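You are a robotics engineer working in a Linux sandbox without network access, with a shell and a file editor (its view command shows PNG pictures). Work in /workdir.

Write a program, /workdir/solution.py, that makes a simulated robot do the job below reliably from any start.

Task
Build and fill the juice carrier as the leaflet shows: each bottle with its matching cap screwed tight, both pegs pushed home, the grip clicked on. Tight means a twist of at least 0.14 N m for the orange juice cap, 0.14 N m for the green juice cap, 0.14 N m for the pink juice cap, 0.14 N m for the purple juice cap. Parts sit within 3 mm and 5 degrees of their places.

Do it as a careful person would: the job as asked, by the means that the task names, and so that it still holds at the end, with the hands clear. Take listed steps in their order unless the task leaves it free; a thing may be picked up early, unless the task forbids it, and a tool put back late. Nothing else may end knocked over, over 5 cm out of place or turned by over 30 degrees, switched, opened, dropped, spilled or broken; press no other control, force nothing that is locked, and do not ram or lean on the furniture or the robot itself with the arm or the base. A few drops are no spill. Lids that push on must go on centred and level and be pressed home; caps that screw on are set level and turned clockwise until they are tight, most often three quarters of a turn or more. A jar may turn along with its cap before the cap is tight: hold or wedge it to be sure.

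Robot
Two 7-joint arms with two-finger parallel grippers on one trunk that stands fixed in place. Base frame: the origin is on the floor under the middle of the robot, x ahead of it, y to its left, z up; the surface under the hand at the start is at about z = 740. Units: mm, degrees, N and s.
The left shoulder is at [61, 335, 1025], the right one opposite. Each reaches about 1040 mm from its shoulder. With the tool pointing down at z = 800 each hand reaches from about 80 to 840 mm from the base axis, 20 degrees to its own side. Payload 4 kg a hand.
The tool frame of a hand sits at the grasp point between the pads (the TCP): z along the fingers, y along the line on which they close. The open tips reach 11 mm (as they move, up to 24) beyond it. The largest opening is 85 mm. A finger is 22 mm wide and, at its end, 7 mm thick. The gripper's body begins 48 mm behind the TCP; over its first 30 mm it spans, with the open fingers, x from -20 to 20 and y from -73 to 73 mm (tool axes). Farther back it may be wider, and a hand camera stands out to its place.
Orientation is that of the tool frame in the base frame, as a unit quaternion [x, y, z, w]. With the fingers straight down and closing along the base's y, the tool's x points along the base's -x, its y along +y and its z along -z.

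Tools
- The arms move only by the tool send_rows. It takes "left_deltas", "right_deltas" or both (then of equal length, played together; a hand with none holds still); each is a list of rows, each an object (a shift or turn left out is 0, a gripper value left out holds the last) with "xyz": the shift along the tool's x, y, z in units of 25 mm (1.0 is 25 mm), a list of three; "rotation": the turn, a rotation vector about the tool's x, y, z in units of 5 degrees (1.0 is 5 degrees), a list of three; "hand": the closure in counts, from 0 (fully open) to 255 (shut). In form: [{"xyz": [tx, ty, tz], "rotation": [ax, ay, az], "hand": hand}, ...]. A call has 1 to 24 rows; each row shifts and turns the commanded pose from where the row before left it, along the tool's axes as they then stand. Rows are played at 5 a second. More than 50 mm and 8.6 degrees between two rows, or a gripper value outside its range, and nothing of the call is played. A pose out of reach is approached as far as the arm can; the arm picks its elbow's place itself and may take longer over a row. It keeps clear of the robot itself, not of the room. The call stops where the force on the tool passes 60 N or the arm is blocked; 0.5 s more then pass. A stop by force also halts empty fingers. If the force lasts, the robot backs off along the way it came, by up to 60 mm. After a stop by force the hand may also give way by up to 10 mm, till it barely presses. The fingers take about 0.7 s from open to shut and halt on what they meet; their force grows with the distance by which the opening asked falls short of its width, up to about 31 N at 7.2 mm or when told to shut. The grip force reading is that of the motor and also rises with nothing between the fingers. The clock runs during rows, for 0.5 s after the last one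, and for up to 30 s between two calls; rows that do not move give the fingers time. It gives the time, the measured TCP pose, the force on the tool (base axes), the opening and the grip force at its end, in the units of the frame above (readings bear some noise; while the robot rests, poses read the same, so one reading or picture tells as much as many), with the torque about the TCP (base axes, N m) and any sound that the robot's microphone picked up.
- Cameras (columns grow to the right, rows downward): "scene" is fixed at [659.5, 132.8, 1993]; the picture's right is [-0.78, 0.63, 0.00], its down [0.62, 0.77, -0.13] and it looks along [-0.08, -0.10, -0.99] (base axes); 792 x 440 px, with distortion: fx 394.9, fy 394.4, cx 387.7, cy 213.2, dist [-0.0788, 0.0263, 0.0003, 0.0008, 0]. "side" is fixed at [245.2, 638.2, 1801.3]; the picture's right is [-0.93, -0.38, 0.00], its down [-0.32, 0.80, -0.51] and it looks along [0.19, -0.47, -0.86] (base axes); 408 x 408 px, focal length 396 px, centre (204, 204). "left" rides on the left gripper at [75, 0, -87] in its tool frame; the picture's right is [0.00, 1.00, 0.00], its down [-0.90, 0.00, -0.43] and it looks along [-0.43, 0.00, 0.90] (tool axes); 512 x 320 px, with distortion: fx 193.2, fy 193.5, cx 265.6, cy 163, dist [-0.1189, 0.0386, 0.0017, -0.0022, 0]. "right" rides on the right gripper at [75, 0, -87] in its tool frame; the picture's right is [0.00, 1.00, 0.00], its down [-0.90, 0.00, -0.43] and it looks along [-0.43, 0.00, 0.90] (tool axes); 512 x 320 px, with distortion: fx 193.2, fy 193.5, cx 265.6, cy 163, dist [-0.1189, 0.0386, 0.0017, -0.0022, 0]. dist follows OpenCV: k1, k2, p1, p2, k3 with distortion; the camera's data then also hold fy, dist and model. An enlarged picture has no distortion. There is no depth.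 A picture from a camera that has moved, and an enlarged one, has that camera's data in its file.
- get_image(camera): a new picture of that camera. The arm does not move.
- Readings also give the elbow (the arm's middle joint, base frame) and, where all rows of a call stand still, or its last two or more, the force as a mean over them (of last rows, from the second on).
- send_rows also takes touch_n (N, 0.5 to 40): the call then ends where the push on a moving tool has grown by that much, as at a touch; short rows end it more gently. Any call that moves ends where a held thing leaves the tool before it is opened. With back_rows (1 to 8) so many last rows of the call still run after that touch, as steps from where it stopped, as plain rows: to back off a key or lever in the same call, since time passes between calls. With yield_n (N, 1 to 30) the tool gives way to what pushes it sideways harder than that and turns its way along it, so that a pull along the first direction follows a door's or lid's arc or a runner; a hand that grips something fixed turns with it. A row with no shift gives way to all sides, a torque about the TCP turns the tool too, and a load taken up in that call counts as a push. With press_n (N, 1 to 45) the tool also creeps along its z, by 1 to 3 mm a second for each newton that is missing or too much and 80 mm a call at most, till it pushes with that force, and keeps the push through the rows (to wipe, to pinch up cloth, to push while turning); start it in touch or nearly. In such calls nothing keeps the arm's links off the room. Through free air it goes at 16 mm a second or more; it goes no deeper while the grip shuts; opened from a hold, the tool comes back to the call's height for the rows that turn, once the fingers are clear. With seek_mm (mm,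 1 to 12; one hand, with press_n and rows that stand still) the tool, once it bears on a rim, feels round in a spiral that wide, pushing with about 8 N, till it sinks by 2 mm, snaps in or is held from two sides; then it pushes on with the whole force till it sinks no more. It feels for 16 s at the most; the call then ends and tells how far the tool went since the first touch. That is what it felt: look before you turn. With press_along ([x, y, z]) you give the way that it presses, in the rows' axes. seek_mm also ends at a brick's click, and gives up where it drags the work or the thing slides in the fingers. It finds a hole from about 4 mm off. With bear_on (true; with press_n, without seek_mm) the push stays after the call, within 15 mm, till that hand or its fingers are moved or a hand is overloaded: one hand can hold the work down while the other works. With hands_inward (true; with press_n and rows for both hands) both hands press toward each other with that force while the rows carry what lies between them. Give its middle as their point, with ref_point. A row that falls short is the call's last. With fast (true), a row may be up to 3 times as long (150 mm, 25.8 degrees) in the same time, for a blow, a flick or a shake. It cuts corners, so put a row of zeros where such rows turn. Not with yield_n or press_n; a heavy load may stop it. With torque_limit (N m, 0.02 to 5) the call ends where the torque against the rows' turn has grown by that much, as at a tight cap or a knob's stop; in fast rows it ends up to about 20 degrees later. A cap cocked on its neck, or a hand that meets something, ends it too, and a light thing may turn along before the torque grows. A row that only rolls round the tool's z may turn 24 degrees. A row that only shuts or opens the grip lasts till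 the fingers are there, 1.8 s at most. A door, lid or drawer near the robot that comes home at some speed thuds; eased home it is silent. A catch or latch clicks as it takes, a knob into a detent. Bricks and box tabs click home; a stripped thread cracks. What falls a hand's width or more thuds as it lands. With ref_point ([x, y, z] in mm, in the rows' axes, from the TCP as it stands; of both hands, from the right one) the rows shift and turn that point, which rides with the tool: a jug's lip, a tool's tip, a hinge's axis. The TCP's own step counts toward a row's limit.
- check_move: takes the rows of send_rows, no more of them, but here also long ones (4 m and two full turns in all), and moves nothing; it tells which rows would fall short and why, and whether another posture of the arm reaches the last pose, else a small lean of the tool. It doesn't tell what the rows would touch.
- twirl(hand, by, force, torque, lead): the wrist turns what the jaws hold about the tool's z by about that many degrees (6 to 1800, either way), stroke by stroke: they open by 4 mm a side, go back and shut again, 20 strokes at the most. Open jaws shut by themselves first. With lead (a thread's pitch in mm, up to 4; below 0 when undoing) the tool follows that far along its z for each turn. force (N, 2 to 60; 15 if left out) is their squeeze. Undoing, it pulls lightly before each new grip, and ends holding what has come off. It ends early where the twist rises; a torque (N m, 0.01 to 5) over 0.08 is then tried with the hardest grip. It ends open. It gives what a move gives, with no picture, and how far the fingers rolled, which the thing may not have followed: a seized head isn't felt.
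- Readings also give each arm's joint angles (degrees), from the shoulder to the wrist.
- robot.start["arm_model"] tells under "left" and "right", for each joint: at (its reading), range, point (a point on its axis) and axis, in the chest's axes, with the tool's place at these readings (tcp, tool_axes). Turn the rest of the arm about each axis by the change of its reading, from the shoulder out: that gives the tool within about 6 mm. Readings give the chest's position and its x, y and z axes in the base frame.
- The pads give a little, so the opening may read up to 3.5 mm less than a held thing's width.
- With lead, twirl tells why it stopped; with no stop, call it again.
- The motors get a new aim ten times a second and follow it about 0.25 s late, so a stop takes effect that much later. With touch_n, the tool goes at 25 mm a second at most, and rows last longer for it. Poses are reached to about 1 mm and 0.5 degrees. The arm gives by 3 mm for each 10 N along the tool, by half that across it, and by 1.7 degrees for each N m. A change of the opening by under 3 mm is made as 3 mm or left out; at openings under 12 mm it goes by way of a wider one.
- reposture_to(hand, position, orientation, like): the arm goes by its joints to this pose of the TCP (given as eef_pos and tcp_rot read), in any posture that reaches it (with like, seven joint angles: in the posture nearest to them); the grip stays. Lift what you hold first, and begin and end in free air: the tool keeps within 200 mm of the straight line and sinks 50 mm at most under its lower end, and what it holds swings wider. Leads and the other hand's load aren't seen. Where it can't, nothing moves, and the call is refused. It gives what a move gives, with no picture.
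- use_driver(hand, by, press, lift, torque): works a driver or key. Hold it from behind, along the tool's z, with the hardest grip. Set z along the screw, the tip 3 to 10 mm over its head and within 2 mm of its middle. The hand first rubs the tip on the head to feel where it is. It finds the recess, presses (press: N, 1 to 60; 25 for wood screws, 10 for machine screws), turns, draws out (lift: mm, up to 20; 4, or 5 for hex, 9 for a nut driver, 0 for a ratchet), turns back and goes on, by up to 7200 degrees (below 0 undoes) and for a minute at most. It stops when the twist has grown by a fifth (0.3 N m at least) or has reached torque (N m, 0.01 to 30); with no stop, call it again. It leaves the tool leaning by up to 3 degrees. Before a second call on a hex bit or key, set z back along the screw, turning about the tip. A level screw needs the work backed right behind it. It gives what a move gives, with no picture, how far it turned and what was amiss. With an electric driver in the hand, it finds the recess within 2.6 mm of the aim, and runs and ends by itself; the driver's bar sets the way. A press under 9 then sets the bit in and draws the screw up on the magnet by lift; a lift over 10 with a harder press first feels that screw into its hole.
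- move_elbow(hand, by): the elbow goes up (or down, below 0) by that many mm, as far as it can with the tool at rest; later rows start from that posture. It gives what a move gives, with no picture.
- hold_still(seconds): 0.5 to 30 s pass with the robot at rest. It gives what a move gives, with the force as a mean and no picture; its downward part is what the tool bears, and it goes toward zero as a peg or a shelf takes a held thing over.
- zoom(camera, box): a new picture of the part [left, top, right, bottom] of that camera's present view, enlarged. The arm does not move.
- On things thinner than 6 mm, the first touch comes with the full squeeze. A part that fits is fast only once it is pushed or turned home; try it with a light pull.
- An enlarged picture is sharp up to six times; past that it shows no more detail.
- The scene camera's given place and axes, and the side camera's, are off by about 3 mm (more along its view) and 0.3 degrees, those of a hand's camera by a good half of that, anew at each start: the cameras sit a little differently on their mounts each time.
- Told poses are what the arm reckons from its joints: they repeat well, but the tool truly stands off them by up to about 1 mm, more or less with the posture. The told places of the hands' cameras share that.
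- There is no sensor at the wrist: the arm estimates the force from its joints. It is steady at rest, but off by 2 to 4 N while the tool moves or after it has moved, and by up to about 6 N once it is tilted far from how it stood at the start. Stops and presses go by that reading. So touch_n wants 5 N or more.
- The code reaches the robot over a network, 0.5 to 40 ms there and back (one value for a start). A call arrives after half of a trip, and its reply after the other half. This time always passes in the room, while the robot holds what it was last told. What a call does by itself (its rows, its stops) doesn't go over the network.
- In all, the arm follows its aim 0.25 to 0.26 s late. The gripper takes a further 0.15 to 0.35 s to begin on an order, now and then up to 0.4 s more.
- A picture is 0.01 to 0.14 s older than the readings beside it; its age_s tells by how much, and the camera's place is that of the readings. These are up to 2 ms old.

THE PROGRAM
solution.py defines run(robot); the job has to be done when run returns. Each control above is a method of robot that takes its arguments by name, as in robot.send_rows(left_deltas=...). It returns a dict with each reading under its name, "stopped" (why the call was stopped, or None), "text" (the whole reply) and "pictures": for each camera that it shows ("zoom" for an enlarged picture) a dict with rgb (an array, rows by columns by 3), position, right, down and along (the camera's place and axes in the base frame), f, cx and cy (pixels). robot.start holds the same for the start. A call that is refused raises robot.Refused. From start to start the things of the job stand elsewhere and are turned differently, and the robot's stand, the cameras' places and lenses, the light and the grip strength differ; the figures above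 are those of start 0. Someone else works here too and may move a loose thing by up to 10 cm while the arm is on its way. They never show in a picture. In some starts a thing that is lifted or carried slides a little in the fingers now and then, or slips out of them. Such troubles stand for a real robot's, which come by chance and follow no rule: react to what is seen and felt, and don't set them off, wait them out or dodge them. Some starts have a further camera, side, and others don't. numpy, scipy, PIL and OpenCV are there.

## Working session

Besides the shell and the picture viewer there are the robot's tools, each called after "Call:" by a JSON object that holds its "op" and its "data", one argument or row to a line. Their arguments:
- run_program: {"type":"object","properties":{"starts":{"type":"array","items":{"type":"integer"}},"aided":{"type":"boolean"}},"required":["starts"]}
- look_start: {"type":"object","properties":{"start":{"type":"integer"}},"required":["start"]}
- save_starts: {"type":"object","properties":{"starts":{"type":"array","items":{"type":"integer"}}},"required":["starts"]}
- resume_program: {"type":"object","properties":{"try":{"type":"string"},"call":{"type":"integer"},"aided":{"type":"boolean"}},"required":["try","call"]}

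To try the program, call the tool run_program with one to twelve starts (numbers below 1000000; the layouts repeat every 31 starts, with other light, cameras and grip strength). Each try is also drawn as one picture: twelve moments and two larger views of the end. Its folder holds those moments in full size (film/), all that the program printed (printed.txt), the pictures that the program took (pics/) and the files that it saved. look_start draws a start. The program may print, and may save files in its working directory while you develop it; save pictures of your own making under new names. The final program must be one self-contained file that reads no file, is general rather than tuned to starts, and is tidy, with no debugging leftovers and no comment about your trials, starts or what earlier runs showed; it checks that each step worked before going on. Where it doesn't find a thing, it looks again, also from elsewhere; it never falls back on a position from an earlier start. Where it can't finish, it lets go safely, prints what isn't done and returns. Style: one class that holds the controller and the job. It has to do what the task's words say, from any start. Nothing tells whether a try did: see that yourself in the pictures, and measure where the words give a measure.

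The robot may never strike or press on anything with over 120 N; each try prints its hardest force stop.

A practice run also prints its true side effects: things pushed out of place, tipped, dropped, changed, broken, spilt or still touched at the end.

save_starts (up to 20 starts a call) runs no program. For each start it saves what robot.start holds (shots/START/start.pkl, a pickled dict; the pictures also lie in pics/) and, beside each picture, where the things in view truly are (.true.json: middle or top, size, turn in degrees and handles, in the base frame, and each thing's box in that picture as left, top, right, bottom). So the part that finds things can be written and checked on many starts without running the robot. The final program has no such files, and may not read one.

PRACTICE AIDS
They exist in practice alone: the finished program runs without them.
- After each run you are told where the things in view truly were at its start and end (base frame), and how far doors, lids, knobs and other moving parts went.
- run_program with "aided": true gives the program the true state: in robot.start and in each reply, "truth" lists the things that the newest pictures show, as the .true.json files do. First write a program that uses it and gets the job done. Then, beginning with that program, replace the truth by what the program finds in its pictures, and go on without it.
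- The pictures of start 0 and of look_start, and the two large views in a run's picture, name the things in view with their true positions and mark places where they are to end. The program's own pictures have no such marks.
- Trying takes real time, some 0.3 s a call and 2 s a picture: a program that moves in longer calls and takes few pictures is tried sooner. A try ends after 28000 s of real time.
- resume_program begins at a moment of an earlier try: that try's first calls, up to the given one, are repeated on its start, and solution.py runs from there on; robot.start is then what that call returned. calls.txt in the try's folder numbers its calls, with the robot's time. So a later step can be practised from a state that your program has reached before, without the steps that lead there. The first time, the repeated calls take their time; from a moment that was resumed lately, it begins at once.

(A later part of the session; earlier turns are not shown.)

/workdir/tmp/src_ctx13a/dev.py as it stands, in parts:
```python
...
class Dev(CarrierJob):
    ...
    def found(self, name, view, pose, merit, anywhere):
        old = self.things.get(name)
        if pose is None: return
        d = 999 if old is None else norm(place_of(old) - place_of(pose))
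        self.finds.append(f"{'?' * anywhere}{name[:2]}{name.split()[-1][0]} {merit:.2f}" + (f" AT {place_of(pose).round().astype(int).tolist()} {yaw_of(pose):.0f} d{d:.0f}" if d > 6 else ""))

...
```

Call:
{"op": "run_program", "data": {
  "starts": [91331,92479,93627,94775,95923,97071,98219,99367,100515,101663,102811,103959]
}}

```text
start 91331: the program ran to its end; ended at 1503 s after 727 calls; force stops 0; side effects: none; picture: runs/064_start91331/film.png
truly, at the start (base frame, mm): carrier base middle [501.0, -41.0, 779.0], turned 159.0 degrees; plain slat middle [474.0, 150.0, 767.0], turned -79.0 degrees; green slat middle [440.0, 143.0, 767.0], turned -79.0 degrees; plain slat middle [543.0, 164.0, 767.0], turned -79.0 degrees; green slat middle [508.0, 157.0, 767.0], turned -79.0 degrees; cross divider middle [577.0, 170.0, 782.0], turned -79.0 degrees; handle board middle [616.0, 178.0, 844.0], turned -79.0 degrees; locking peg middle [950.0, 103.0, 748.0], turned 117.0 degrees; locking peg middle [467.0, 387.0, 748.0], turned -143.0 degrees; mango juice bottle middle [747.0, 16.0, 799.0], turned -136.0 degrees; lime juice bottle middle [703.0, -139.0, 799.0], turned -31.0 degrees; guava juice bottle middle [430.0, -208.0, 799.0], turned -136.0 degrees; grape juice bottle middle [571.0, -205.0, 799.0], turned -117.0 degrees; orange juice cap middle [646.0, -244.0, 747.0], turned -27.0 degrees; green juice cap middle [438.0, -341.0, 747.0], turned -110.0 degrees; pink juice cap middle [661.0, -469.0, 747.0], turned 122.0 degrees
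truly, at the end (base frame, mm): carrier base middle [463.0, -31.0, 779.0], turned -83.0 degrees; plain slat middle [525.0, -24.0, 767.0], turned -83.0 degrees; green slat middle [525.0, -24.0, 797.0], turned -83.0 degrees; plain slat middle [401.0, -39.0, 767.0], turned -83.0 degrees; green slat middle [401.0, -39.0, 797.0], turned -83.0 degrees; cross divider middle [463.0, -31.0, 782.0], turned -173.0 degrees; handle board middle [463.0, -32.0, 844.0], turned -83.0 degrees; locking peg middle [471.0, -101.0, 800.0], turned -84.0 degrees; locking peg middle [455.0, 39.0, 800.0], turned 98.0 degrees; mango juice bottle middle [425.0, -4.0, 811.0], turned -175.0 degrees; lime juice bottle middle [434.0, -66.0, 811.0], turned 5.0 degrees; guava juice bottle middle [501.0, -59.0, 811.0], turned -85.0 degrees; grape juice bottle middle [493.0, 5.0, 811.0], turned -84.0 degrees; orange juice cap middle [425.0, -4.0, 865.0], turned -111.0 degrees; green juice cap middle [434.0, -66.0, 865.0], turned -134.0 degrees; pink juice cap middle [501.0, -59.0, 865.0], turned 67.0 degrees
The carrier is built and filled.

start 92479: the program ran to its end; ended at 1571 s after 736 calls; force stops 0; side effects: none; picture: runs/064_start92479/film.png
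truly, at the start (base frame, mm): carrier base middle [518.0, -21.0, 779.0], turned -121.0 degrees; plain slat middle [588.0, 221.0, 767.0], turned -120.0 degrees; green slat middle [557.0, 239.0, 767.0], turned -120.0 degrees; plain slat middle [648.0, 186.0, 767.0], turned -120.0 degrees; green slat middle [618.0, 204.0, 767.0], turned -120.0 degrees; cross divider middle [679.0, 169.0, 782.0], turned -120.0 degrees; handle board middle [713.0, 149.0, 844.0], turned -120.0 degrees; locking peg middle [865.0, 305.0, 748.0], turned -74.0 degrees; locking peg middle [758.0, 391.0, 748.0], turned -158.0 degrees; mango juice bottle middle [709.0, 10.0, 799.0], turned 35.0 degrees; lime juice bottle middle [699.0, -143.0, 799.0], turned 48.0 degrees; guava juice bottle middle [427.0, -188.0, 799.0], turned -56.0 degrees; grape juice bottle middle [571.0, -362.0, 799.0], turned -7.0 degrees; orange juice cap middle [783.0, -334.0, 747.0], turned 58.0 degrees; green juice cap middle [821.0, -409.0, 747.0], turned -172.0 degrees; pink juice cap middle [762.0, -265.0, 747.0], turned 173.0 degrees
truly, at the end (base frame, mm): carrier base middle [445.0, -3.0, 779.0], turned -83.0 degrees; plain slat middle [383.0, -10.0, 767.0], turned 97.0 degrees; green slat middle [383.0, -9.0, 797.0], turned 97.0 degrees; plain slat middle [507.0, 5.0, 767.0], turned 97.0 degrees; green slat middle [507.0, 5.0, 797.0], turned 97.0 degrees; cross divider middle [445.0, -2.0, 782.0], turned -173.0 degrees; handle board middle [445.0, -3.0, 844.0], turned -83.0 degrees; locking peg middle [454.0, -73.0, 800.0], turned -84.0 degrees; locking peg middle [437.0, 68.0, 800.0], turned 97.0 degrees; mango juice bottle middle [482.0, -29.0, 811.0], turned 96.0 degrees; lime juice bottle middle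 [475.0, 34.0, 811.0], turned 96.0 degrees; guava juice bottle middle [408.0, 25.0, 811.0], turned 6.0 degrees; grape juice bottle middle [415.0, -38.0, 811.0], turned 95.0 degrees; orange juice cap middle [482.0, -29.0, 865.0], turned 34.0 degrees; green juice cap middle [475.0, 34.0, 865.0], turned 104.0 degrees; pink juice cap middle [408.0, 25.0, 865.0], turned 118.0 degrees
The carrier is built and filled.

start 93627: the program ran to its end; ended at 1674 s after 827 calls; force stops 0; side effects: none; picture: runs/064_start93627/film.png
truly, at the start (base frame, mm): carrier base middle [690.0, 71.0, 779.0], turned 93.0 degrees; plain slat middle [628.0, 249.0, 767.0], turned -77.0 degrees; green slat middle [594.0, 241.0, 767.0], turned -77.0 degrees; plain slat middle [696.0, 265.0, 767.0], turned -77.0 degrees; green slat middle [662.0, 257.0, 767.0], turned -77.0 degrees; cross divider middle [730.0, 273.0, 782.0], turned -77.0 degrees; handle board middle [769.0, 282.0, 844.0], turned -77.0 degrees; locking peg middle [618.0, 409.0, 748.0], turned 111.0 degrees; locking peg middle [713.0, 428.0, 748.0], turned -94.0 degrees; mango juice bottle middle [761.0, -165.0, 799.0], turned -12.0 degrees; lime juice bottle middle [414.0, -248.0, 799.0], turned 23.0 degrees; guava juice bottle middle [743.0, -82.0, 799.0], turned -79.0 degrees; grape juice bottle middle [535.0, -199.0, 799.0], turned -3.0 degrees; orange juice cap middle [442.0, -467.0, 747.0], turned 179.0 degrees; green juice cap middle [440.0, 38.0, 747.0], turned -64.0 degrees; pink juice cap middle [657.0, -106.0, 747.0], turned 19.0 degrees
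truly, at the end (base frame, mm): carrier base middle [444.0, -2.0, 779.0], turned 90.0 degrees; plain slat middle [381.0, -2.0, 767.0], turned -90.0 degrees; green slat middle [381.0, -2.0, 797.0], turned -90.0 degrees; plain slat middle [507.0, -3.0, 767.0], turned -90.0 degrees; green slat middle [507.0, -2.0, 797.0], turned -90.0 degrees; cross divider middle [444.0, -2.0, 782.0], turned 0.0 degrees; handle board middle [444.0, -2.0, 844.0], turned -90.0 degrees; locking peg middle [444.0, 68.0, 799.0], turned 90.0 degrees; locking peg middle [444.0, -73.0, 799.0], turned -90.0 degrees; mango juice bottle middle [477.0, -33.0, 811.0], turned -2.0 degrees; lime juice bottle middle [478.0, 29.0, 811.0], turned 88.0 degrees; guava juice bottle middle [410.0, 30.0, 811.0], turned -1.0 degrees; grape juice bottle middle [412.0, -34.0, 811.0], turned 89.0 degrees; orange juice cap middle [477.0, -33.0, 865.0], turned 164.0 degrees; green juice cap middle [478.0, 29.0, 865.0], turned -34.0 degrees; pink juice cap middle [410.0, 30.0, 865.0], turned 168.0 degrees
plain slat 1: the plain slat 1 slipped out of the fingers
peg 2: the peg 2 slipped out of the fingers
The carrier is built and filled.

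start 94775: the program ran to its end; ended at 1606 s after 768 calls; force stops 0; side effects: none; picture: runs/064_start94775/film.png
truly, at the start (base frame, mm): carrier base middle [509.0, -55.0, 779.0], turned 8.0 degrees; plain slat middle [592.0, 173.0, 767.0], turned -83.0 degrees; green slat middle [557.0, 169.0, 767.0], turned -83.0 degrees; plain slat middle [661.0, 182.0, 767.0], turned -83.0 degrees; green slat middle [626.0, 178.0, 767.0], turned -83.0 degrees; cross divider middle [696.0, 187.0, 782.0], turned -83.0 degrees; handle board middle [735.0, 192.0, 844.0], turned -83.0 degrees; locking peg middle [587.0, 338.0, 748.0], turned -10.0 degrees; locking peg middle [672.0, 299.0, 748.0], turned 112.0 degrees; mango juice bottle middle [647.0, -37.0, 799.0], turned -155.0 degrees; lime juice bottle middle [477.0, -401.0, 799.0], turned -109.0 degrees; guava juice bottle middle [729.0, -478.0, 799.0], turned 46.0 degrees; grape juice bottle middle [682.0, -300.0, 799.0], turned -74.0 degrees; orange juice cap middle [683.0, -368.0, 747.0], turned 98.0 degrees; green juice cap middle [474.0, -227.0, 747.0], turned -125.0 degrees; pink juice cap middle [447.0, -565.0, 747.0], turned -55.0 degrees
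truly, at the end (base frame, mm): carrier base middle [447.0, -15.0, 779.0], turned 96.0 degrees; plain slat middle [385.0, -22.0, 767.0], turned -84.0 degrees; green slat middle [385.0, -22.0, 797.0], turned -84.0 degrees; plain slat middle [510.0, -9.0, 767.0], turned -84.0 degrees; green slat middle [510.0, -9.0, 797.0], turned -84.0 degrees; cross divider middle [448.0, -16.0, 782.0], turned 6.0 degrees; handle board middle [448.0, -15.0, 844.0], turned -84.0 degrees; locking peg middle [440.0, 54.0, 800.0], turned 96.0 degrees; locking peg middle [455.0, -85.0, 800.0], turned -84.0 degrees; mango juice bottle middle [485.0, -43.0, 811.0], turned -85.0 degrees; lime juice bottle middle [477.0, 20.0, 811.0], turned 4.0 degrees; guava juice bottle middle [412.0, 14.0, 811.0], turned -174.0 degrees; grape juice bottle middle [419.0, -52.0, 811.0], turned 5.0 degrees; orange juice cap middle [485.0, -43.0, 865.0], turned 59.0 degrees; green juice cap middle [477.0, 20.0, 865.0], turned -71.0 degrees; pink juice cap middle [412.0, 14.0, 865.0], turned 42.0 degrees
pink bottle: the pink bottle slipped out of the fingers
orange cap: the orange cap slipped out of the fingers
The carrier is built and filled.

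start 95923: the program ran to its end; ended at 1679 s after 799 calls; force stops 0; side effects: none; picture: runs/064_start95923/film.png
truly, at the start (base frame, mm): carrier base middle [604.0, 98.0, 779.0], turned -96.0 degrees; plain slat middle [621.0, 309.0, 767.0], turned -98.0 degrees; green slat middle [586.0, 314.0, 767.0], turned -98.0 degrees; plain slat middle [690.0, 299.0, 767.0], turned -98.0 degrees; green slat middle [656.0, 304.0, 767.0], turned -98.0 degrees; cross divider middle [725.0, 295.0, 782.0], turned -98.0 degrees; handle board middle [764.0, 289.0, 844.0], turned -98.0 degrees; locking peg middle [485.0, 297.0, 748.0], turned 10.0 degrees; locking peg middle [659.0, 424.0, 748.0], turned 59.0 degrees; mango juice bottle middle [388.0, 21.0, 799.0], turned 154.0 degrees; lime juice bottle middle [801.0, -320.0, 799.0], turned 176.0 degrees; guava juice bottle middle [723.0, -81.0, 799.0], turned 91.0 degrees; grape juice bottle middle [588.0, -135.0, 799.0], turned 148.0 degrees; orange juice cap middle [632.0, -37.0, 747.0], turned 62.0 degrees; green juice cap middle [659.0, -259.0, 747.0], turned -48.0 degrees; pink juice cap middle [480.0, 10.0, 747.0], turned -77.0 degrees
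truly, at the end (base frame, mm): carrier base middle [447.0, 0.0, 779.0], turned -91.0 degrees; plain slat middle [385.0, 1.0, 767.0], turned -91.0 degrees; green slat middle [385.0, 1.0, 797.0], turned -91.0 degrees; plain slat middle [510.0, -1.0, 767.0], turned -91.0 degrees; green slat middle [510.0, -1.0, 797.0], turned -91.0 degrees; cross divider middle [447.0, 0.0, 782.0], turned 179.0 degrees; handle board middle [447.0, 0.0, 844.0], turned -91.0 degrees; locking peg middle [445.0, -70.0, 800.0], turned -92.0 degrees; locking peg middle [449.0, 70.0, 799.0], turned 89.0 degrees; mango juice bottle middle [481.0, -32.0, 811.0], turned 178.0 degrees; lime juice bottle middle [482.0, 31.0, 811.0], turned -93.0 degrees; guava juice bottle middle [414.0, 32.0, 811.0], turned 178.0 degrees; grape juice bottle middle [415.0, -31.0, 811.0], turned 178.0 degrees; orange juice cap middle [481.0, -32.0, 865.0], turned -62.0 degrees; green juice cap middle [482.0, 31.0, 865.0], turned -106.0 degrees; pink juice cap middle [414.0, 32.0, 865.0], turned -48.0 degrees
peg 2: the peg 2 slipped out of the fingers
The carrier is built and filled.

start 97071: the program ran to its end; ended at 2544 s after 1057 calls; force stops 0; side effects: none; picture: runs/064_start97071/film.png
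truly, at the start (base frame, mm): carrier base middle [757.0, -130.0, 779.0], turned 157.0 degrees; plain slat middle [612.0, 120.0, 767.0], turned -93.0 degrees; green slat middle [577.0, 122.0, 767.0], turned -93.0 degrees; plain slat middle [682.0, 117.0, 767.0], turned -93.0 degrees; green slat middle [647.0, 119.0, 767.0], turned -93.0 degrees; cross divider middle [717.0, 115.0, 782.0], turned -93.0 degrees; handle board middle [757.0, 113.0, 844.0], turned -93.0 degrees; locking peg middle [634.0, 219.0, 748.0], turned 162.0 degrees; locking peg middle [760.0, 395.0, 748.0], turned 131.0 degrees; mango juice bottle middle [458.0, -14.0, 799.0], turned 175.0 degrees; lime juice bottle middle [591.0, -312.0, 799.0], turned -85.0 degrees; guava juice bottle middle [603.0, -594.0, 799.0], turned 29.0 degrees; grape juice bottle middle [597.0, -205.0, 799.0], turned 133.0 degrees; orange juice cap middle [663.0, -480.0, 747.0], turned 47.0 degrees; green juice cap middle [755.0, -402.0, 747.0], turned -101.0 degrees; pink juice cap middle [687.0, -296.0, 747.0], turned 63.0 degrees
truly, at the end (base frame, mm): carrier base middle [441.0, 7.0, 779.0], turned 89.0 degrees; plain slat middle [378.0, 8.0, 767.0], turned -91.0 degrees; green slat middle [378.0, 8.0, 797.0], turned -91.0 degrees; plain slat middle [503.0, 7.0, 767.0], turned -91.0 degrees; green slat middle [503.0, 7.0, 797.0], turned -91.0 degrees; cross divider middle [441.0, 8.0, 782.0], turned -1.0 degrees; handle board middle [441.0, 8.0, 844.0], turned -91.0 degrees; locking peg middle [658.0, 128.0, 771.0], turned 55.0 degrees; locking peg middle [442.0, 78.0, 799.0], turned 90.0 degrees; mango juice bottle middle [475.0, -25.0, 811.0], turned -92.0 degrees; lime juice bottle middle [474.0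, 40.0, 811.0], turned -3.0 degrees; guava juice bottle middle [408.0, 41.0, 811.0], turned 89.0 degrees; grape juice bottle middle [407.0, -23.0, 811.0], turned 178.0 degrees; orange juice cap middle [475.0, -25.0, 865.0], turned 14.0 degrees; green juice cap middle [474.0, 40.0, 865.0], turned 166.0 degrees; pink juice cap middle [408.0, 41.0, 865.0], turned 31.0 degrees
peg 2: the peg 2 slipped out of the fingers
peg 2: the peg 2 is nowhere to be seen
peg 2: the peg 2 is nowhere to be seen
peg 2: the peg 2 is nowhere to be seen
peg 2: the peg 2 is nowhere to be seen
peg 2: the peg 2 is nowhere to be seen
peg 2: the peg 2 is nowhere to be seen
peg 2: the peg 2 is nowhere to be seen
peg 2: the peg 2 is nowhere to be seen
peg 2: the peg 2 is nowhere to be seen
peg 2: the peg 2 is nowhere to be seen
peg 2: the peg 2 is nowhere to be seen
Not done: peg 2, pressing the pegs, grip, clicking the grip.

start 98219: the program ran to its end; ended at 1569 s after 764 calls; force stops 0; side effects: none; picture: runs/064_start98219/film.png
truly, at the start (base frame, mm): carrier base middle [697.0, 38.0, 779.0], turned -156.0 degrees; plain slat middle [671.0, 230.0, 767.0], turned -85.0 degrees; green slat middle [636.0, 227.0, 767.0], turned -85.0 degrees; plain slat middle [741.0, 236.0, 767.0], turned -85.0 degrees; green slat middle [706.0, 233.0, 767.0], turned -85.0 degrees; cross divider middle [776.0, 239.0, 782.0], turned -85.0 degrees; handle board middle [815.0, 242.0, 844.0], turned -85.0 degrees; locking peg middle [491.0, 160.0, 748.0], turned 175.0 degrees; locking peg middle [479.0, 326.0, 748.0], turned 49.0 degrees; mango juice bottle middle [554.0, 30.0, 799.0], turned -90.0 degrees; lime juice bottle middle [691.0, -400.0, 799.0], turned 67.0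 degrees; guava juice bottle middle [788.0, -115.0, 799.0], turned -52.0 degrees; grape juice bottle middle [499.0, -85.0, 799.0], turned -18.0 degrees; orange juice cap middle [582.0, -150.0, 747.0], turned 60.0 degrees; green juice cap middle [577.0, -293.0, 747.0], turned 57.0 degrees; pink juice cap middle [685.0, -182.0, 747.0], turned 142.0 degrees
truly, at the end (base frame, mm): carrier base middle [440.0, 42.0, 779.0], turned 86.0 degrees; plain slat middle [503.0, 37.0, 767.0], turned -94.0 degrees; green slat middle [503.0, 37.0, 797.0], turned -94.0 degrees; plain slat middle [378.0, 46.0, 767.0], turned -94.0 degrees; green slat middle [378.0, 45.0, 797.0], turned -94.0 degrees; cross divider middle [440.0, 41.0, 782.0], turned -4.0 degrees; handle board middle [440.0, 42.0, 844.0], turned -94.0 degrees; locking peg middle [436.0, -28.0, 799.0], turned -94.0 degrees; locking peg middle [445.0, 112.0, 800.0], turned 87.0 degrees; mango juice bottle middle [408.0, 76.0, 811.0], turned -95.0 degrees; lime juice bottle middle [405.0, 12.0, 811.0], turned 85.0 degrees; guava juice bottle middle [472.0, 8.0, 811.0], turned -95.0 degrees; grape juice bottle middle [475.0, 72.0, 811.0], turned -5.0 degrees; orange juice cap middle [408.0, 76.0, 865.0], turned -58.0 degrees; green juice cap middle [405.0, 12.0, 865.0], turned 80.0 degrees; pink juice cap middle [472.0, 8.0, 865.0], turned -165.0 degrees
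green bottle: the green bottle slipped out of the fingers
The carrier is built and filled.

start 99367: the program ran to its end; ended at 1509 s after 720 calls; force stops 0; side effects: none; picture: runs/064_start99367/film.png
truly, at the start (base frame, mm): carrier base middle [534.0, 6.0, 779.0], turned 103.0 degrees; plain slat middle [614.0, 188.0, 767.0], turned -90.0 degrees; green slat middle [579.0, 188.0, 767.0], turned -90.0 degrees; plain slat middle [684.0, 188.0, 767.0], turned -90.0 degrees; green slat middle [649.0, 188.0, 767.0], turned -90.0 degrees; cross divider middle [719.0, 187.0, 782.0], turned -90.0 degrees; handle board middle [759.0, 187.0, 844.0], turned -90.0 degrees; locking peg middle [771.0, 295.0, 748.0], turned -125.0 degrees; locking peg middle [472.0, 145.0, 748.0], turned 134.0 degrees; mango juice bottle middle [760.0, -433.0, 799.0], turned 98.0 degrees; lime juice bottle middle [522.0, -137.0, 799.0], turned -19.0 degrees; guava juice bottle middle [619.0, -512.0, 799.0], turned 55.0 degrees; grape juice bottle middle [641.0, -142.0, 799.0], turned -167.0 degrees; orange juice cap middle [414.0, -309.0, 747.0], turned -173.0 degrees; green juice cap middle [656.0, -279.0, 747.0], turned 76.0 degrees; pink juice cap middle [576.0, -261.0, 747.0], turned 146.0 degrees
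truly, at the end (base frame, mm): carrier base middle [444.0, 3.0, 779.0], turned 90.0 degrees; plain slat middle [382.0, 4.0, 767.0], turned -90.0 degrees; green slat middle [382.0, 3.0, 797.0], turned -90.0 degrees; plain slat middle [507.0, 3.0, 767.0], turned -90.0 degrees; green slat middle [507.0, 4.0, 797.0], turned -90.0 degrees; cross divider middle [445.0, 3.0, 782.0], turned 0.0 degrees; handle board middle [444.0, 3.0, 844.0], turned -90.0 degrees; locking peg middle [444.0, -67.0, 800.0], turned -91.0 degrees; mango juice bottle middle [478.0, -28.0, 811.0], turned 178.0 degrees; lime juice bottle middle [477.0, 36.0, 811.0], turned -1.0 degrees; guava juice bottle middle [411.0, 35.0, 811.0], turned 88.0 degrees; grape juice bottle middle [410.0, -28.0, 811.0], turned -92.0 degrees; orange juice cap middle [478.0, -28.0, 865.0], turned 157.0 degrees; green juice cap middle [477.0, 36.0, 865.0], turned -17.0 degrees; pink juice cap middle [411.0, 35.0, 865.0], turned 114.0 degrees; purple juice cap middle [410.0, -28.0, 865.0], turned 15.0 degrees
grip: the fingers missed the grip
The carrier is built and filled.

start 100515: the program ran to its end; ended at 1585 s after 758 calls; force stops 0; side effects: none; picture: runs/064_start100515/film.png
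truly, at the start (base frame, mm): carrier base middle [602.0, -43.0, 779.0], turned 94.0 degrees; plain slat middle [574.0, 195.0, 767.0], turned -98.0 degrees; green slat middle [539.0, 200.0, 767.0], turned -98.0 degrees; plain slat middle [643.0, 185.0, 767.0], turned -98.0 degrees; green slat middle [608.0, 190.0, 767.0], turned -98.0 degrees; cross divider middle [677.0, 180.0, 782.0], turned -98.0 degrees; handle board middle [717.0, 174.0, 844.0], turned -98.0 degrees; locking peg middle [513.0, 426.0, 748.0], turned -175.0 degrees; locking peg middle [797.0, 355.0, 748.0], turned 61.0 degrees; mango juice bottle middle [728.0, -170.0, 799.0], turned 66.0 degrees; lime juice bottle middle [632.0, -311.0, 799.0], turned 59.0 degrees; guava juice bottle middle [614.0, -207.0, 799.0], turned -61.0 degrees; grape juice bottle middle [430.0, -14.0, 799.0], turned 31.0 degrees; orange juice cap middle [699.0, -468.0, 747.0], turned 163.0 degrees; green juice cap middle [842.0, -491.0, 747.0], turned -66.0 degrees; pink juice cap middle [532.0, -170.0, 747.0], turned -170.0 degrees
truly, at the end (base frame, mm): carrier base middle [438.0, 7.0, 779.0], turned 95.0 degrees; plain slat middle [376.0, 2.0, 767.0], turned -85.0 degrees; green slat middle [376.0, 1.0, 797.0], turned -85.0 degrees; plain slat middle [501.0, 12.0, 767.0], turned -85.0 degrees; green slat middle [501.0, 12.0, 797.0], turned -85.0 degrees; cross divider middle [438.0, 7.0, 782.0], turned 5.0 degrees; handle board middle [438.0, 7.0, 844.0], turned -85.0 degrees; locking peg middle [432.0, 77.0, 800.0], turned 95.0 degrees; locking peg middle [444.0, -63.0, 800.0], turned -85.0 degrees; mango juice bottle middle [476.0, -21.0, 811.0], turned 94.0 degrees; lime juice bottle middle [470.0,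 41.0, 811.0], turned 93.0 degrees; guava juice bottle middle [402.0, 36.0, 811.0], turned 4.0 degrees; grape juice bottle middle [408.0, -27.0, 811.0], turned 94.0 degrees; orange juice cap middle [476.0, -21.0, 865.0], turned 109.0 degrees; green juice cap middle [470.0, 41.0, 865.0], turned -35.0 degrees; pink juice cap middle [402.0, 36.0, 865.0], turned 74.0 degrees
The carrier is built and filled.

start 101663: the program ran to its end; ended at 1565 s after 773 calls; force stops 0; side effects: none; picture: runs/064_start101663/film.png
truly, at the start (base frame, mm): carrier base middle [497.0, 28.0, 779.0], turned -27.0 degrees; plain slat middle [578.0, 271.0, 767.0], turned -71.0 degrees; green slat middle [545.0, 260.0, 767.0], turned -71.0 degrees; plain slat middle [644.0, 294.0, 767.0], turned -71.0 degrees; green slat middle [611.0, 282.0, 767.0], turned -71.0 degrees; cross divider middle [677.0, 305.0, 782.0], turned -71.0 degrees; handle board middle [715.0, 318.0, 844.0], turned -71.0 degrees; locking peg middle [818.0, 261.0, 748.0], turned -80.0 degrees; locking peg middle [438.0, 209.0, 748.0], turned 86.0 degrees; mango juice bottle middle [530.0, -147.0, 799.0], turned 150.0 degrees; lime juice bottle middle [701.0, -65.0, 799.0], turned -17.0 degrees; guava juice bottle middle [724.0, 117.0, 799.0], turned -107.0 degrees; grape juice bottle middle [548.0, -263.0, 799.0], turned 178.0 degrees; orange juice cap middle [449.0, -350.0, 747.0], turned -117.0 degrees; green juice cap middle [553.0, -349.0, 747.0], turned 32.0 degrees; pink juice cap middle [739.0, -202.0, 747.0], turned 149.0 degrees
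truly, at the end (base frame, mm): carrier base middle [445.0, 5.0, 779.0], turned 94.0 degrees; plain slat middle [508.0, 10.0, 767.0], turned -86.0 degrees; green slat middle [507.0, 10.0, 797.0], turned -86.0 degrees; plain slat middle [382.0, 0.0, 767.0], turned -86.0 degrees; green slat middle [383.0, 0.0, 797.0], turned -86.0 degrees; cross divider middle [445.0, 5.0, 782.0], turned 4.0 degrees; handle board middle [445.0, 6.0, 844.0], turned -86.0 degrees; locking peg middle [439.0, 75.0, 799.0], turned 95.0 degrees; locking peg middle [450.0, -65.0, 800.0], turned -86.0 degrees; mango juice bottle middle [411.0, 34.0, 811.0], turned -176.0 degrees; lime juice bottle middle [415.0, -28.0, 811.0], turned 4.0 degrees; guava juice bottle middle [482.0, -24.0, 811.0], turned -177.0 degrees; grape juice bottle middle [477.0, 40.0, 811.0], turned -86.0 degrees; orange juice cap middle [411.0, 34.0, 865.0], turned -142.0 degrees; green juice cap middle [415.0, -28.0, 865.0], turned -54.0 degrees; pink juice cap middle [482.0, -24.0, 865.0], turned -150.0 degrees
purple cap: the fingers missed the purple cap
The carrier is built and filled.

start 102811: the program ran to its end; ended at 1522 s after 710 calls; force stops 0; side effects: none; picture: runs/064_start102811/film.png
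truly, at the start (base frame, mm): carrier base middle [573.0, 87.0, 779.0], turned -93.0 degrees; plain slat middle [611.0, 255.0, 767.0], turned -77.0 degrees; green slat middle [577.0, 247.0, 767.0], turned -77.0 degrees; plain slat middle [679.0, 270.0, 767.0], turned -77.0 degrees; green slat middle [645.0, 262.0, 767.0], turned -77.0 degrees; cross divider middle [713.0, 278.0, 782.0], turned -77.0 degrees; handle board middle [752.0, 287.0, 844.0], turned -77.0 degrees; locking peg middle [660.0, 440.0, 748.0], turned -36.0 degrees; locking peg middle [536.0, 377.0, 748.0], turned -179.0 degrees; mango juice bottle middle [369.0, -169.0, 799.0], turned 170.0 degrees; lime juice bottle middle [712.0, -74.0, 799.0], turned 150.0 degrees; guava juice bottle middle [447.0, -103.0, 799.0], turned 163.0 degrees; grape juice bottle middle [639.0, -311.0, 799.0], turned -147.0 degrees; orange juice cap middle [757.0, -200.0, 747.0], turned -86.0 degrees; green juice cap middle [524.0, -240.0, 747.0], turned -47.0 degrees; pink juice cap middle [724.0, -396.0, 747.0], turned -103.0 degrees
truly, at the end (base frame, mm): carrier base middle [395.0, 37.0, 779.0], turned -97.0 degrees; green slat middle [332.0, 44.0, 797.0], turned -97.0 degrees; plain slat middle [457.0, 29.0, 767.0], turned -97.0 degrees; green slat middle [457.0, 29.0, 797.0], turned -97.0 degrees; cross divider middle [395.0, 37.0, 782.0], turned -7.0 degrees; handle board middle [394.0, 36.0, 844.0], turned -97.0 degrees; locking peg middle [404.0, 106.0, 800.0], turned 84.0 degrees; locking peg middle [386.0, -33.0, 800.0], turned -97.0 degrees; mango juice bottle middle [425.0, 2.0, 811.0], turned -98.0 degrees; lime juice bottle middle [431.0, 65.0, 811.0], turned 171.0 degrees; guava juice bottle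 middle [364.0, 72.0, 811.0], turned 171.0 degrees; grape juice bottle middle [359.0, 9.0, 811.0], turned -98.0 degrees; orange juice cap middle [425.0, 2.0, 865.0], turned -124.0 degrees; green juice cap middle [431.0, 65.0, 865.0], turned -114.0 degrees; pink juice cap middle [364.0, 72.0, 865.0], turned 128.0 degrees; purple juice cap middle [359.0, 9.0, 865.0], turned -7.0 degrees
The carrier is built and filled.

start 103959: the program ran to its end; ended at 1667 s after 800 calls; force stops 0; side effects: none; picture: runs/064_start103959/film.png
truly, at the start (base frame, mm): carrier base middle [648.0, 142.0, 779.0], turned -26.0 degrees; plain slat middle [597.0, 334.0, 767.0], turned -77.0 degrees; green slat middle [563.0, 326.0, 767.0], turned -77.0 degrees; plain slat middle [665.0, 350.0, 767.0], turned -77.0 degrees; green slat middle [631.0, 342.0, 767.0], turned -77.0 degrees; cross divider middle [699.0, 358.0, 782.0], turned -77.0 degrees; handle board middle [738.0, 367.0, 844.0], turned -77.0 degrees; locking peg middle [749.0, 503.0, 748.0], turned -150.0 degrees; locking peg middle [631.0, 456.0, 748.0], turned -44.0 degrees; mango juice bottle middle [426.0, 198.0, 799.0], turned 79.0 degrees; lime juice bottle middle [751.0, -364.0, 799.0], turned 164.0 degrees; guava juice bottle middle [716.0, -60.0, 799.0], turned 91.0 degrees; grape juice bottle middle [620.0, -297.0, 799.0], turned -107.0 degrees; orange juice cap middle [535.0, -125.0, 747.0], turned -47.0 degrees; green juice cap middle [769.0, -172.0, 747.0], turned 172.0 degrees; pink juice cap middle [559.0, -192.0, 747.0], turned -70.0 degrees
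truly, at the end (base frame, mm): carrier base middle [443.0, 4.0, 779.0], turned 78.0 degrees; plain slat middle [505.0, -9.0, 767.0], turned -102.0 degrees; green slat middle [505.0, -8.0, 797.0], turned -102.0 degrees; plain slat middle [382.0, 17.0, 767.0], turned -102.0 degrees; green slat middle [382.0, 16.0, 797.0], turned -102.0 degrees; cross divider middle [443.0, 4.0, 782.0], turned -12.0 degrees; handle board middle [443.0, 4.0, 844.0], turned -102.0 degrees; locking peg middle [429.0, -65.0, 800.0], turned -102.0 degrees; locking peg middle [457.0, 73.0, 800.0], turned 79.0 degrees; mango juice bottle middle [416.0, 42.0, 811.0], turned 77.0 degrees; lime juice bottle middle [405.0, -20.0, 811.0], turned -103.0 degrees; guava juice bottle middle [470.0, -34.0, 811.0], turned 77.0 degrees; grape juice bottle middle [482.0, 30.0, 811.0], turned -103.0 degrees; orange juice cap middle [416.0, 42.0, 865.0], turned 149.0 degrees; green juice cap middle [405.0, -20.0, 865.0], turned -141.0 degrees; pink juice cap middle [470.0, -34.0, 865.0], turned -113.0 degrees
peg 1: the peg 1 slipped out of the fingers
peg 2: the peg 2 slipped out of the fingers
The carrier is built and filled.
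```

```bash
cd /workdir
cmp solution.py tmp/solution_run063.py; ls runs/064_start97071/ runs/064_start97071/film; ls runs/064_start97071/pics | tail -5; cat src/c_parts.py
```

```text
runs/064_start97071/:
calls.txt
film
film.png
pics
printed.txt
solution.py

runs/064_start97071/film:
00_0s.png
01_94s.png
02_189s.png
03_436s.png
04_622s.png
05_877s.png
06_1286s.png
07_1515s.png
08_1748s.png
09_1991s.png
10_2109s.png
11_2544s.png
994_right.png
996_scene.json
996_scene.png
999_zoom.json
999_zoom.png


# ------------------------------------------------------------------ the robot and the kit

TABLE = 740.0
SIDE = {"left": 1, "right": -1}
OTHER = {"left": "right", "right": "left"}
SHOULDER = np.array([61.0, 335.0, 1025.0])
WRIST = 309.5                  # from the TCP back to the wrist's middle
ARM_SPAN = (262.0, 724.0)      # from the shoulder to the wrist
UPPER_ARM, FOREARM = 421.0, 314.5
EASY_TWIST = 15.0              # the last joint's angle from which it can turn equally far both ways
DOWN = np.diag([-1.0, 1, -1, 1])

# Poses of the tool from which its camera sees the origin.
SIGHTS = [frame(yaw=yaw) @ turn(lean * Y) @ DOWN @ frame(yaw=spin) @ frame(np.negative(spot))
          for yaw in range(0, 360, 30) for lean in (15, 35, 55) for spin in range(0, 360, 60)
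          for spot in ((0, 0, 180), (-110, 0, 140), (0, 140, 150), (0, -140, 150))]

# Each model has its origin in the middle of its underside; boards lie along x.
MODELS = {
    "base": shape(box((-71.5, 71.5), (-72.9, 72.9), (0, 12)), *mirrored(
        box((63.3, 71.5), (-72.9, 72.9), (12, 78)),
        *mirrored(box((57.6, 63.3), (4.3, 58.9), (12, 78)), box((57.6, 63.3), (65.6, 72.9), (12, 78)),
                  box((3.5, 57.6), (4.5, 7.5), (12, 20)), box((3.5, 6.5), (7.5, 59), (12, 20)), axis=1))),
    "slat": shape(box((-62.7, 62.7), (-3, 3), (0, 30)), spacing=2.0, bevel=1.2),
    "divider": shape(box((-58, 58), (-3, 3), (0, 30)), *mirrored(box((4.5, 58), (-3, 3), (30, 60))),
                     spacing=2.0, bevel=1.1),
    "handle": shape(*mirrored(box((3.5, 63), (-4, 4), (0, 30)),
                              plate([(39.7, 139), (60.9, 139), (55.9, 165), (39.7, 165)], 8)),
                    box((-63, 63), (-4, 4), (30, 43.5)), box((-49, 49), (-4, 4), (43.5, 53)),
                    plate([(-63, 53), (63, 53), (63, 128), (60.9, 139), (-60.9, 139), (-63, 128)], 8),
                    plate([(-55.9, 165), (55.9, 165), (52, 185), (-52, 185)], 8), bevel=1.1),
    "peg": shape(box((-8.75, 8.75), (-7.9, 7.9), (0, 15.8)),
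                 np.vstack([ring(3.9, -8.75, n=16), ring(3.9, -27, n=16), ring(2.1, -29.5, n=16)])[:, ::-1] + 7.9 * Z,
                 spacing=1.5, bevel=1.1),
    "grip": shape(box((-38, 38), (-9, 9), (16, 20)), *mirrored(box((-38, 38), (4.7, 9), (0, 16)), axis=1),
                  spacing=2.0, bevel=1.1),
    "bottle": shape(np.vstack([ring(10, 0, 12.5, 32), ring(10, 1.5, 14, 32), ring(10, 83.5, 14, 32), ring(14.85, 100)]),
                    np.vstack([ring(14.85, 100), ring(14.85, 117.4)]),
                    marks=side_marks(24.1, 16.7, 43, 73, (0, 90, 180, 270)), bare=(1,)),
    "cap": shape(np.vstack([ring(18.2, 0, n=48), ring(18.2, 14, n=48)]), marks=[ring(15.2, 0, n=48)[::-1]],
                 spacing=2.0, bevel=0.9),
    "rack": shape(box((-52, 52), (-158, 60), (0, 12)), *mirrored(
        *[box((0, 50), (y + s * 4, y + s * 9), (12, 22)) for y in range(-140, 1, 35) for s in (-1, 1)],
        *[box((0, 50), (40 + s * 5, 40 + s * 10), (12, 34)) for s in (-1, 1)]), spacing=4.0),
    "leaflet": shape(np.vstack([box((0, 170), (-210, 210), (0,)), box((148,), (-210, 210), (257,))]), spacing=8.0),
}
SYMMETRY = {"leaflet": 360, "rack": 360, "base": 180, "slat": 180, "divider": 180, "handle": 180,
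            "peg": 360, "grip": 180, "bottle": 90, "cap": 30}

# The ranges of hue, chroma and lightness of each thing's colour, measured against the table's grey.
WOOD = ((3, 16), (0.3, 0.8), (-0.9, 0.5))
BROWN = ((-14, 1), (0.2, 0.6), (-2, -0.2))
PAINTS = {
    "base": WOOD, "plain slat": WOOD, "divider": WOOD, "handle": WOOD, "rack": BROWN, "peg": BROWN,
    "green slat": ((70, 112), (0.2, 2), (-2, 0.3)),
    "grip": ((-200, 200), (-1, 0.15), (-2, -0.44)),
    "leaflet": ((-200, 200), (-1, 0.25), (0.15, 2)),
    "orange cap": ((-4, 16), (0.85, 3), (-1, 0.5)), "orange bottle": ((-2, 22), (0.45, 3), (-0.6, 0.5)),
    "green cap": ((78, 112), (0.35, 3), (-1, 0.5)), "green bottle": ((28, 62), (0.25, 3), (-1, 0.5)),
    "pink cap": ((-66, -44), (0.35, 3), (-0.5, 0.5)), "pink bottle": ((-41, -15), (0.25, 3), (-0.5, 0.5)),
    "purple cap": ((-145, -104), (0.25, 3), (-1, 0.5)), "purple bottle": ((-100, -64), (0.14, 3), (-1, 0.2)),
}

# Where the boards stand across the rack.
RACK_SLOTS = {"green slat 1": -140, "plain slat 1": -105, "green slat 2": -70, "plain slat 2": -35,
              "divider": 0, "handle": 40}

# The leaflet's view from above, in the frame of the carrier's base.
CELLS = {"purple": (-32, 33.2), "pink": (32, 33.2), "orange": (-32, -33.2), "green": (32, -33.2)}
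WALL = 71.5                    # from the middle to the outside of a wall with a peg hole
PEG_SEAT = np.array([80.25, 0, 52.3])
PEGS = ("peg 1", "peg 2")
CAP_HEIGHT = 106.0             # of a tight cap's rim over its bottle's foot
PITCH = 3.3                    # of the caps' thread
TIGHT = 0.2                    # N m: the twist asked for, with a margin
KIT = ["leaflet", "base", "rack", *RACK_SLOTS, *[f"{colour} {kind}" for kind in ("cap", "bottle") for colour in CELLS],
       *PEGS, "grip"]


def kind_of(name):
    return next(word for word in name.split() if word in MODELS)


def model_of(name):
    return MODELS[kind_of(name)]


def sort_of(name):
    """The name without the number that tells two of a sort apart."""
    return name.rstrip(" 12")


def paint_of(name):
    return PAINTS[sort_of(name)]


def yaws_of(name):
    """The turns in which a thing is searched for. The leaflet faces the robot."""
    if name == "leaflet":
        return np.arange(-30, 31, 6)
    return np.arange(0, SYMMETRY[kind_of(name)], {"cap": 30, "bottle": 15, "peg": 15}.get(kind_of(name), 9))


def grasp(point, width, opening, yaw=0, pitch=0, roll=0, inset=7, cost=0.0, skew=0):
    """A hold with the pads on a point of a thing, that far (inset) from the finger tips.

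    At yaw 0 the fingers come from above and close along the thing's y, with the camera on its -x side;
    pitch leans the hand towards +x. With roll the hand tips a board over in its slot, about the board's x,
    and with skew it turns a small thing on the table as the fingers close.
    "pose" is the tool's pose relative to the held thing, "pick" relative to the thing as it stands.
    """
    tip = gripper_boxes(width)[0, 1, 2]
    pose = frame(point, yaw) @ turn(pitch * Y) @ DOWN @ frame((inset - tip) * Z)
    return {"pose": pose, "pick": moved(pose, frame((*point[:2], 5)), (0, 0, 0, roll, 0, skew)), "width": width,
            "opening": opening + 2 * (point[2] - 5) * abs(np.radians(roll)), "slack": 3 + abs(skew) / 4,
            "cost": cost + (pitch / 30) ** 2 + (roll / 4) ** 2 + (skew / 15) ** 2}


def low_grasp(width, opening, yaw, pitch, x=0.0, skew=0):
    """A hold on a low thing, with the finger tips just over the table."""
    height = 2.5 + 6 * np.cos(np.radians(pitch)) + 11 * abs(np.sin(np.radians(pitch)))
    return grasp((x, 0, height), width, opening, yaw, pitch, inset=6, skew=skew)


def bar_grasp(yaw, slant, spin, back):
    """A level hold on the handle's top bar, with the lower finger in the hand hole."""
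    pose = frame(175 * Z, yaw + slant) @ turn(90 * Y) @ turn(spin * Z) @ frame(-back * Z)
    return {"pose": pose, "pick": pose, "width": 20, "opening": 30, "slack": 3, "cost": (slant / 18) ** 2 + back - 14}


LEANS = (0, 15, -15, 30, -30, 45, -45)
GRASPS = {
    "base": [grasp((64.5 * side, y, 66), 14, 40, yaw, pitch, inset=14, cost=abs(y) / 40)
             for side in (-1, 1) for y in (0, 28, -28) for yaw in (90, 270) for pitch in LEANS],
    "slat": [grasp((0, 0, 30 - depth / 2), 6, 16, yaw, 0, roll, depth / 2, (16 - depth) / 8)
             for yaw in (0, 180) for roll in (0, 5, -5) for depth in (16, 10)],
    "divider": [grasp((43 * side, 0, 53), 6, 16, 90 - 90 * side, pitch, roll)
                for side in (-1, 1) for pitch in (0, 10, 20) for roll in (0, 4, -4, 8, -8)],
    "handle": [bar_grasp(yaw, slant, spin, back) for yaw in (90, 270) for spin in (90, 270)
               for slant, back in ((0, 14), (14, 14), (-14, 14), (28, 14), (-28, 14), (0, 20))],
    "bottle": [grasp((0, 0, 110), 28, 60, yaw, pitch, inset=8) for yaw in range(0, 360, 30) for pitch in LEANS],
    "cap": [low_grasp(37, 62, yaw, 0) for yaw in range(0, 360, 30)],
    "peg": [low_grasp(16, 40, 180, pitch, 5) for pitch in (-28, -36)],
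    "grip": [{**grasp((0, 0, 14), 18, 42, yaw, pitch, inset=6), "slack": 1.5}      # on its side it is 2 mm wider
             for yaw in (0, 180) for pitch in LEANS],
}


# Holds that only serve to move a thing to another place on the table.
ROUGH_GRASPS = {
    **GRASPS,
    "cap": [low_grasp(37, 62, yaw, pitch) for yaw in range(0, 360, 20) for pitch in (0, 12, 24, 36)],
    "peg": [low_grasp(width, width + 30, yaw, pitch, x, skew) for pitch in (0, 20, -20, 35, 45, 55)
            for width, yaw, x in ((16, 0, 0), (16, 180, 0), (38, 90, -10), (38, 270, -10))
            for skew in ((0, 15, -15, 30, -30) if width == 16 else (0,))],
    "grip": GRASPS["grip"] + [low_grasp(width, opening, yaw + side, pitch, 0, skew) for side in (0, 180)
                              for width, opening, yaw, skews in ((18, 60, 0, (0, 20, -20, 35, -35)), (76, 85, 90, (0,)))
                              for pitch in (0, 20, -20, 35, 45, 55) for skew in skews],
}

# Lines on which a fallen part can be pinched: a point, the direction, the width, and the pads' least depth past it.
PINCH_LINES = {
    "slat": [((x, 0, 15), Z, 30, 1.5) for x in (-40, 40)]
    + [((x, 0, z), Y, 6, 1.5) for x in (-40, 0, 40) for z in (8, 22)],
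    "divider": [((x, 0, 30), Z, 60, 1.5) for x in (-25, 25)]
    + [((x, 0, z), Y, 6, 1.5) for x in (-43, 43) for z in (8, 52)],
    "bottle": [((0, 0, z), Y, 47, -2.5) for z in (55, 40)],
    "cap": [((0, 0, 7), Y, 37, 1.5)],
    "peg": [((0, 0, 7.9), Y, 16, -2.5)],
    "grip": [((0, 0, 10), X, 76, -2.5), ((0, 0, 12), Y, 18, 1.5)],
}

# The turns that leave a part looking the same, and those onto a side on which it can be laid on its way up.
SAME_TURNS = {"slat": [180 * X], "peg": [90 * X, 180 * X, 270 * X], "bottle": [90 * Z],
              "cap": [yaw * Z for yaw in range(15, 180, 15)]}
SIDE_TURNS = {"grip": [90 * X, -90 * X], "cap": [90 * Y, -90 * Y], "bottle": [90 * Y, -90 * Y],
              "slat": [90 * X, -90 * X], "divider": [90 * X, -90 * X]}


def same_poses(name, pose):
    turns = [] if name.startswith("green slat") else SAME_TURNS.get(kind_of(name), [])
    return [pose, *[pose @ about(model_of(name)["middle"], turn(rotvec)) for rotvec in turns]]


@functools.cache
def pinches(kind):
    """Holds from all sides, for a part that has fallen."""
    holds = []
    for (point, axis, width, least), pitch, yaw, inset, aside in itertools.product(
            PINCH_LINES[kind], range(0, 360, 15), (0, 180), (-2.5, 1.5, 3.5, 8, 14), (0, 7.5, -7.5)):
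        tip = gripper_boxes(width)[0, 1, 2]
        pose = frame(point) @ swing(Y, axis) @ turn(pitch * Y) @ frame((0, 0, inset - tip), yaw) @ frame(aside * X)
        if inset >= least and box_distance(apply(inv(pose), MODELS[kind]["skin"][::2]), gripper_boxes(width + 6)) > 2:
            holds.append({"pose": pose, "pick": pose, "width": width, "opening": min(85, width + 13), "slack": 4,
                          "cost": abs(aside) / 8 + max(0, 8 - inset) / 3})
    return holds
```

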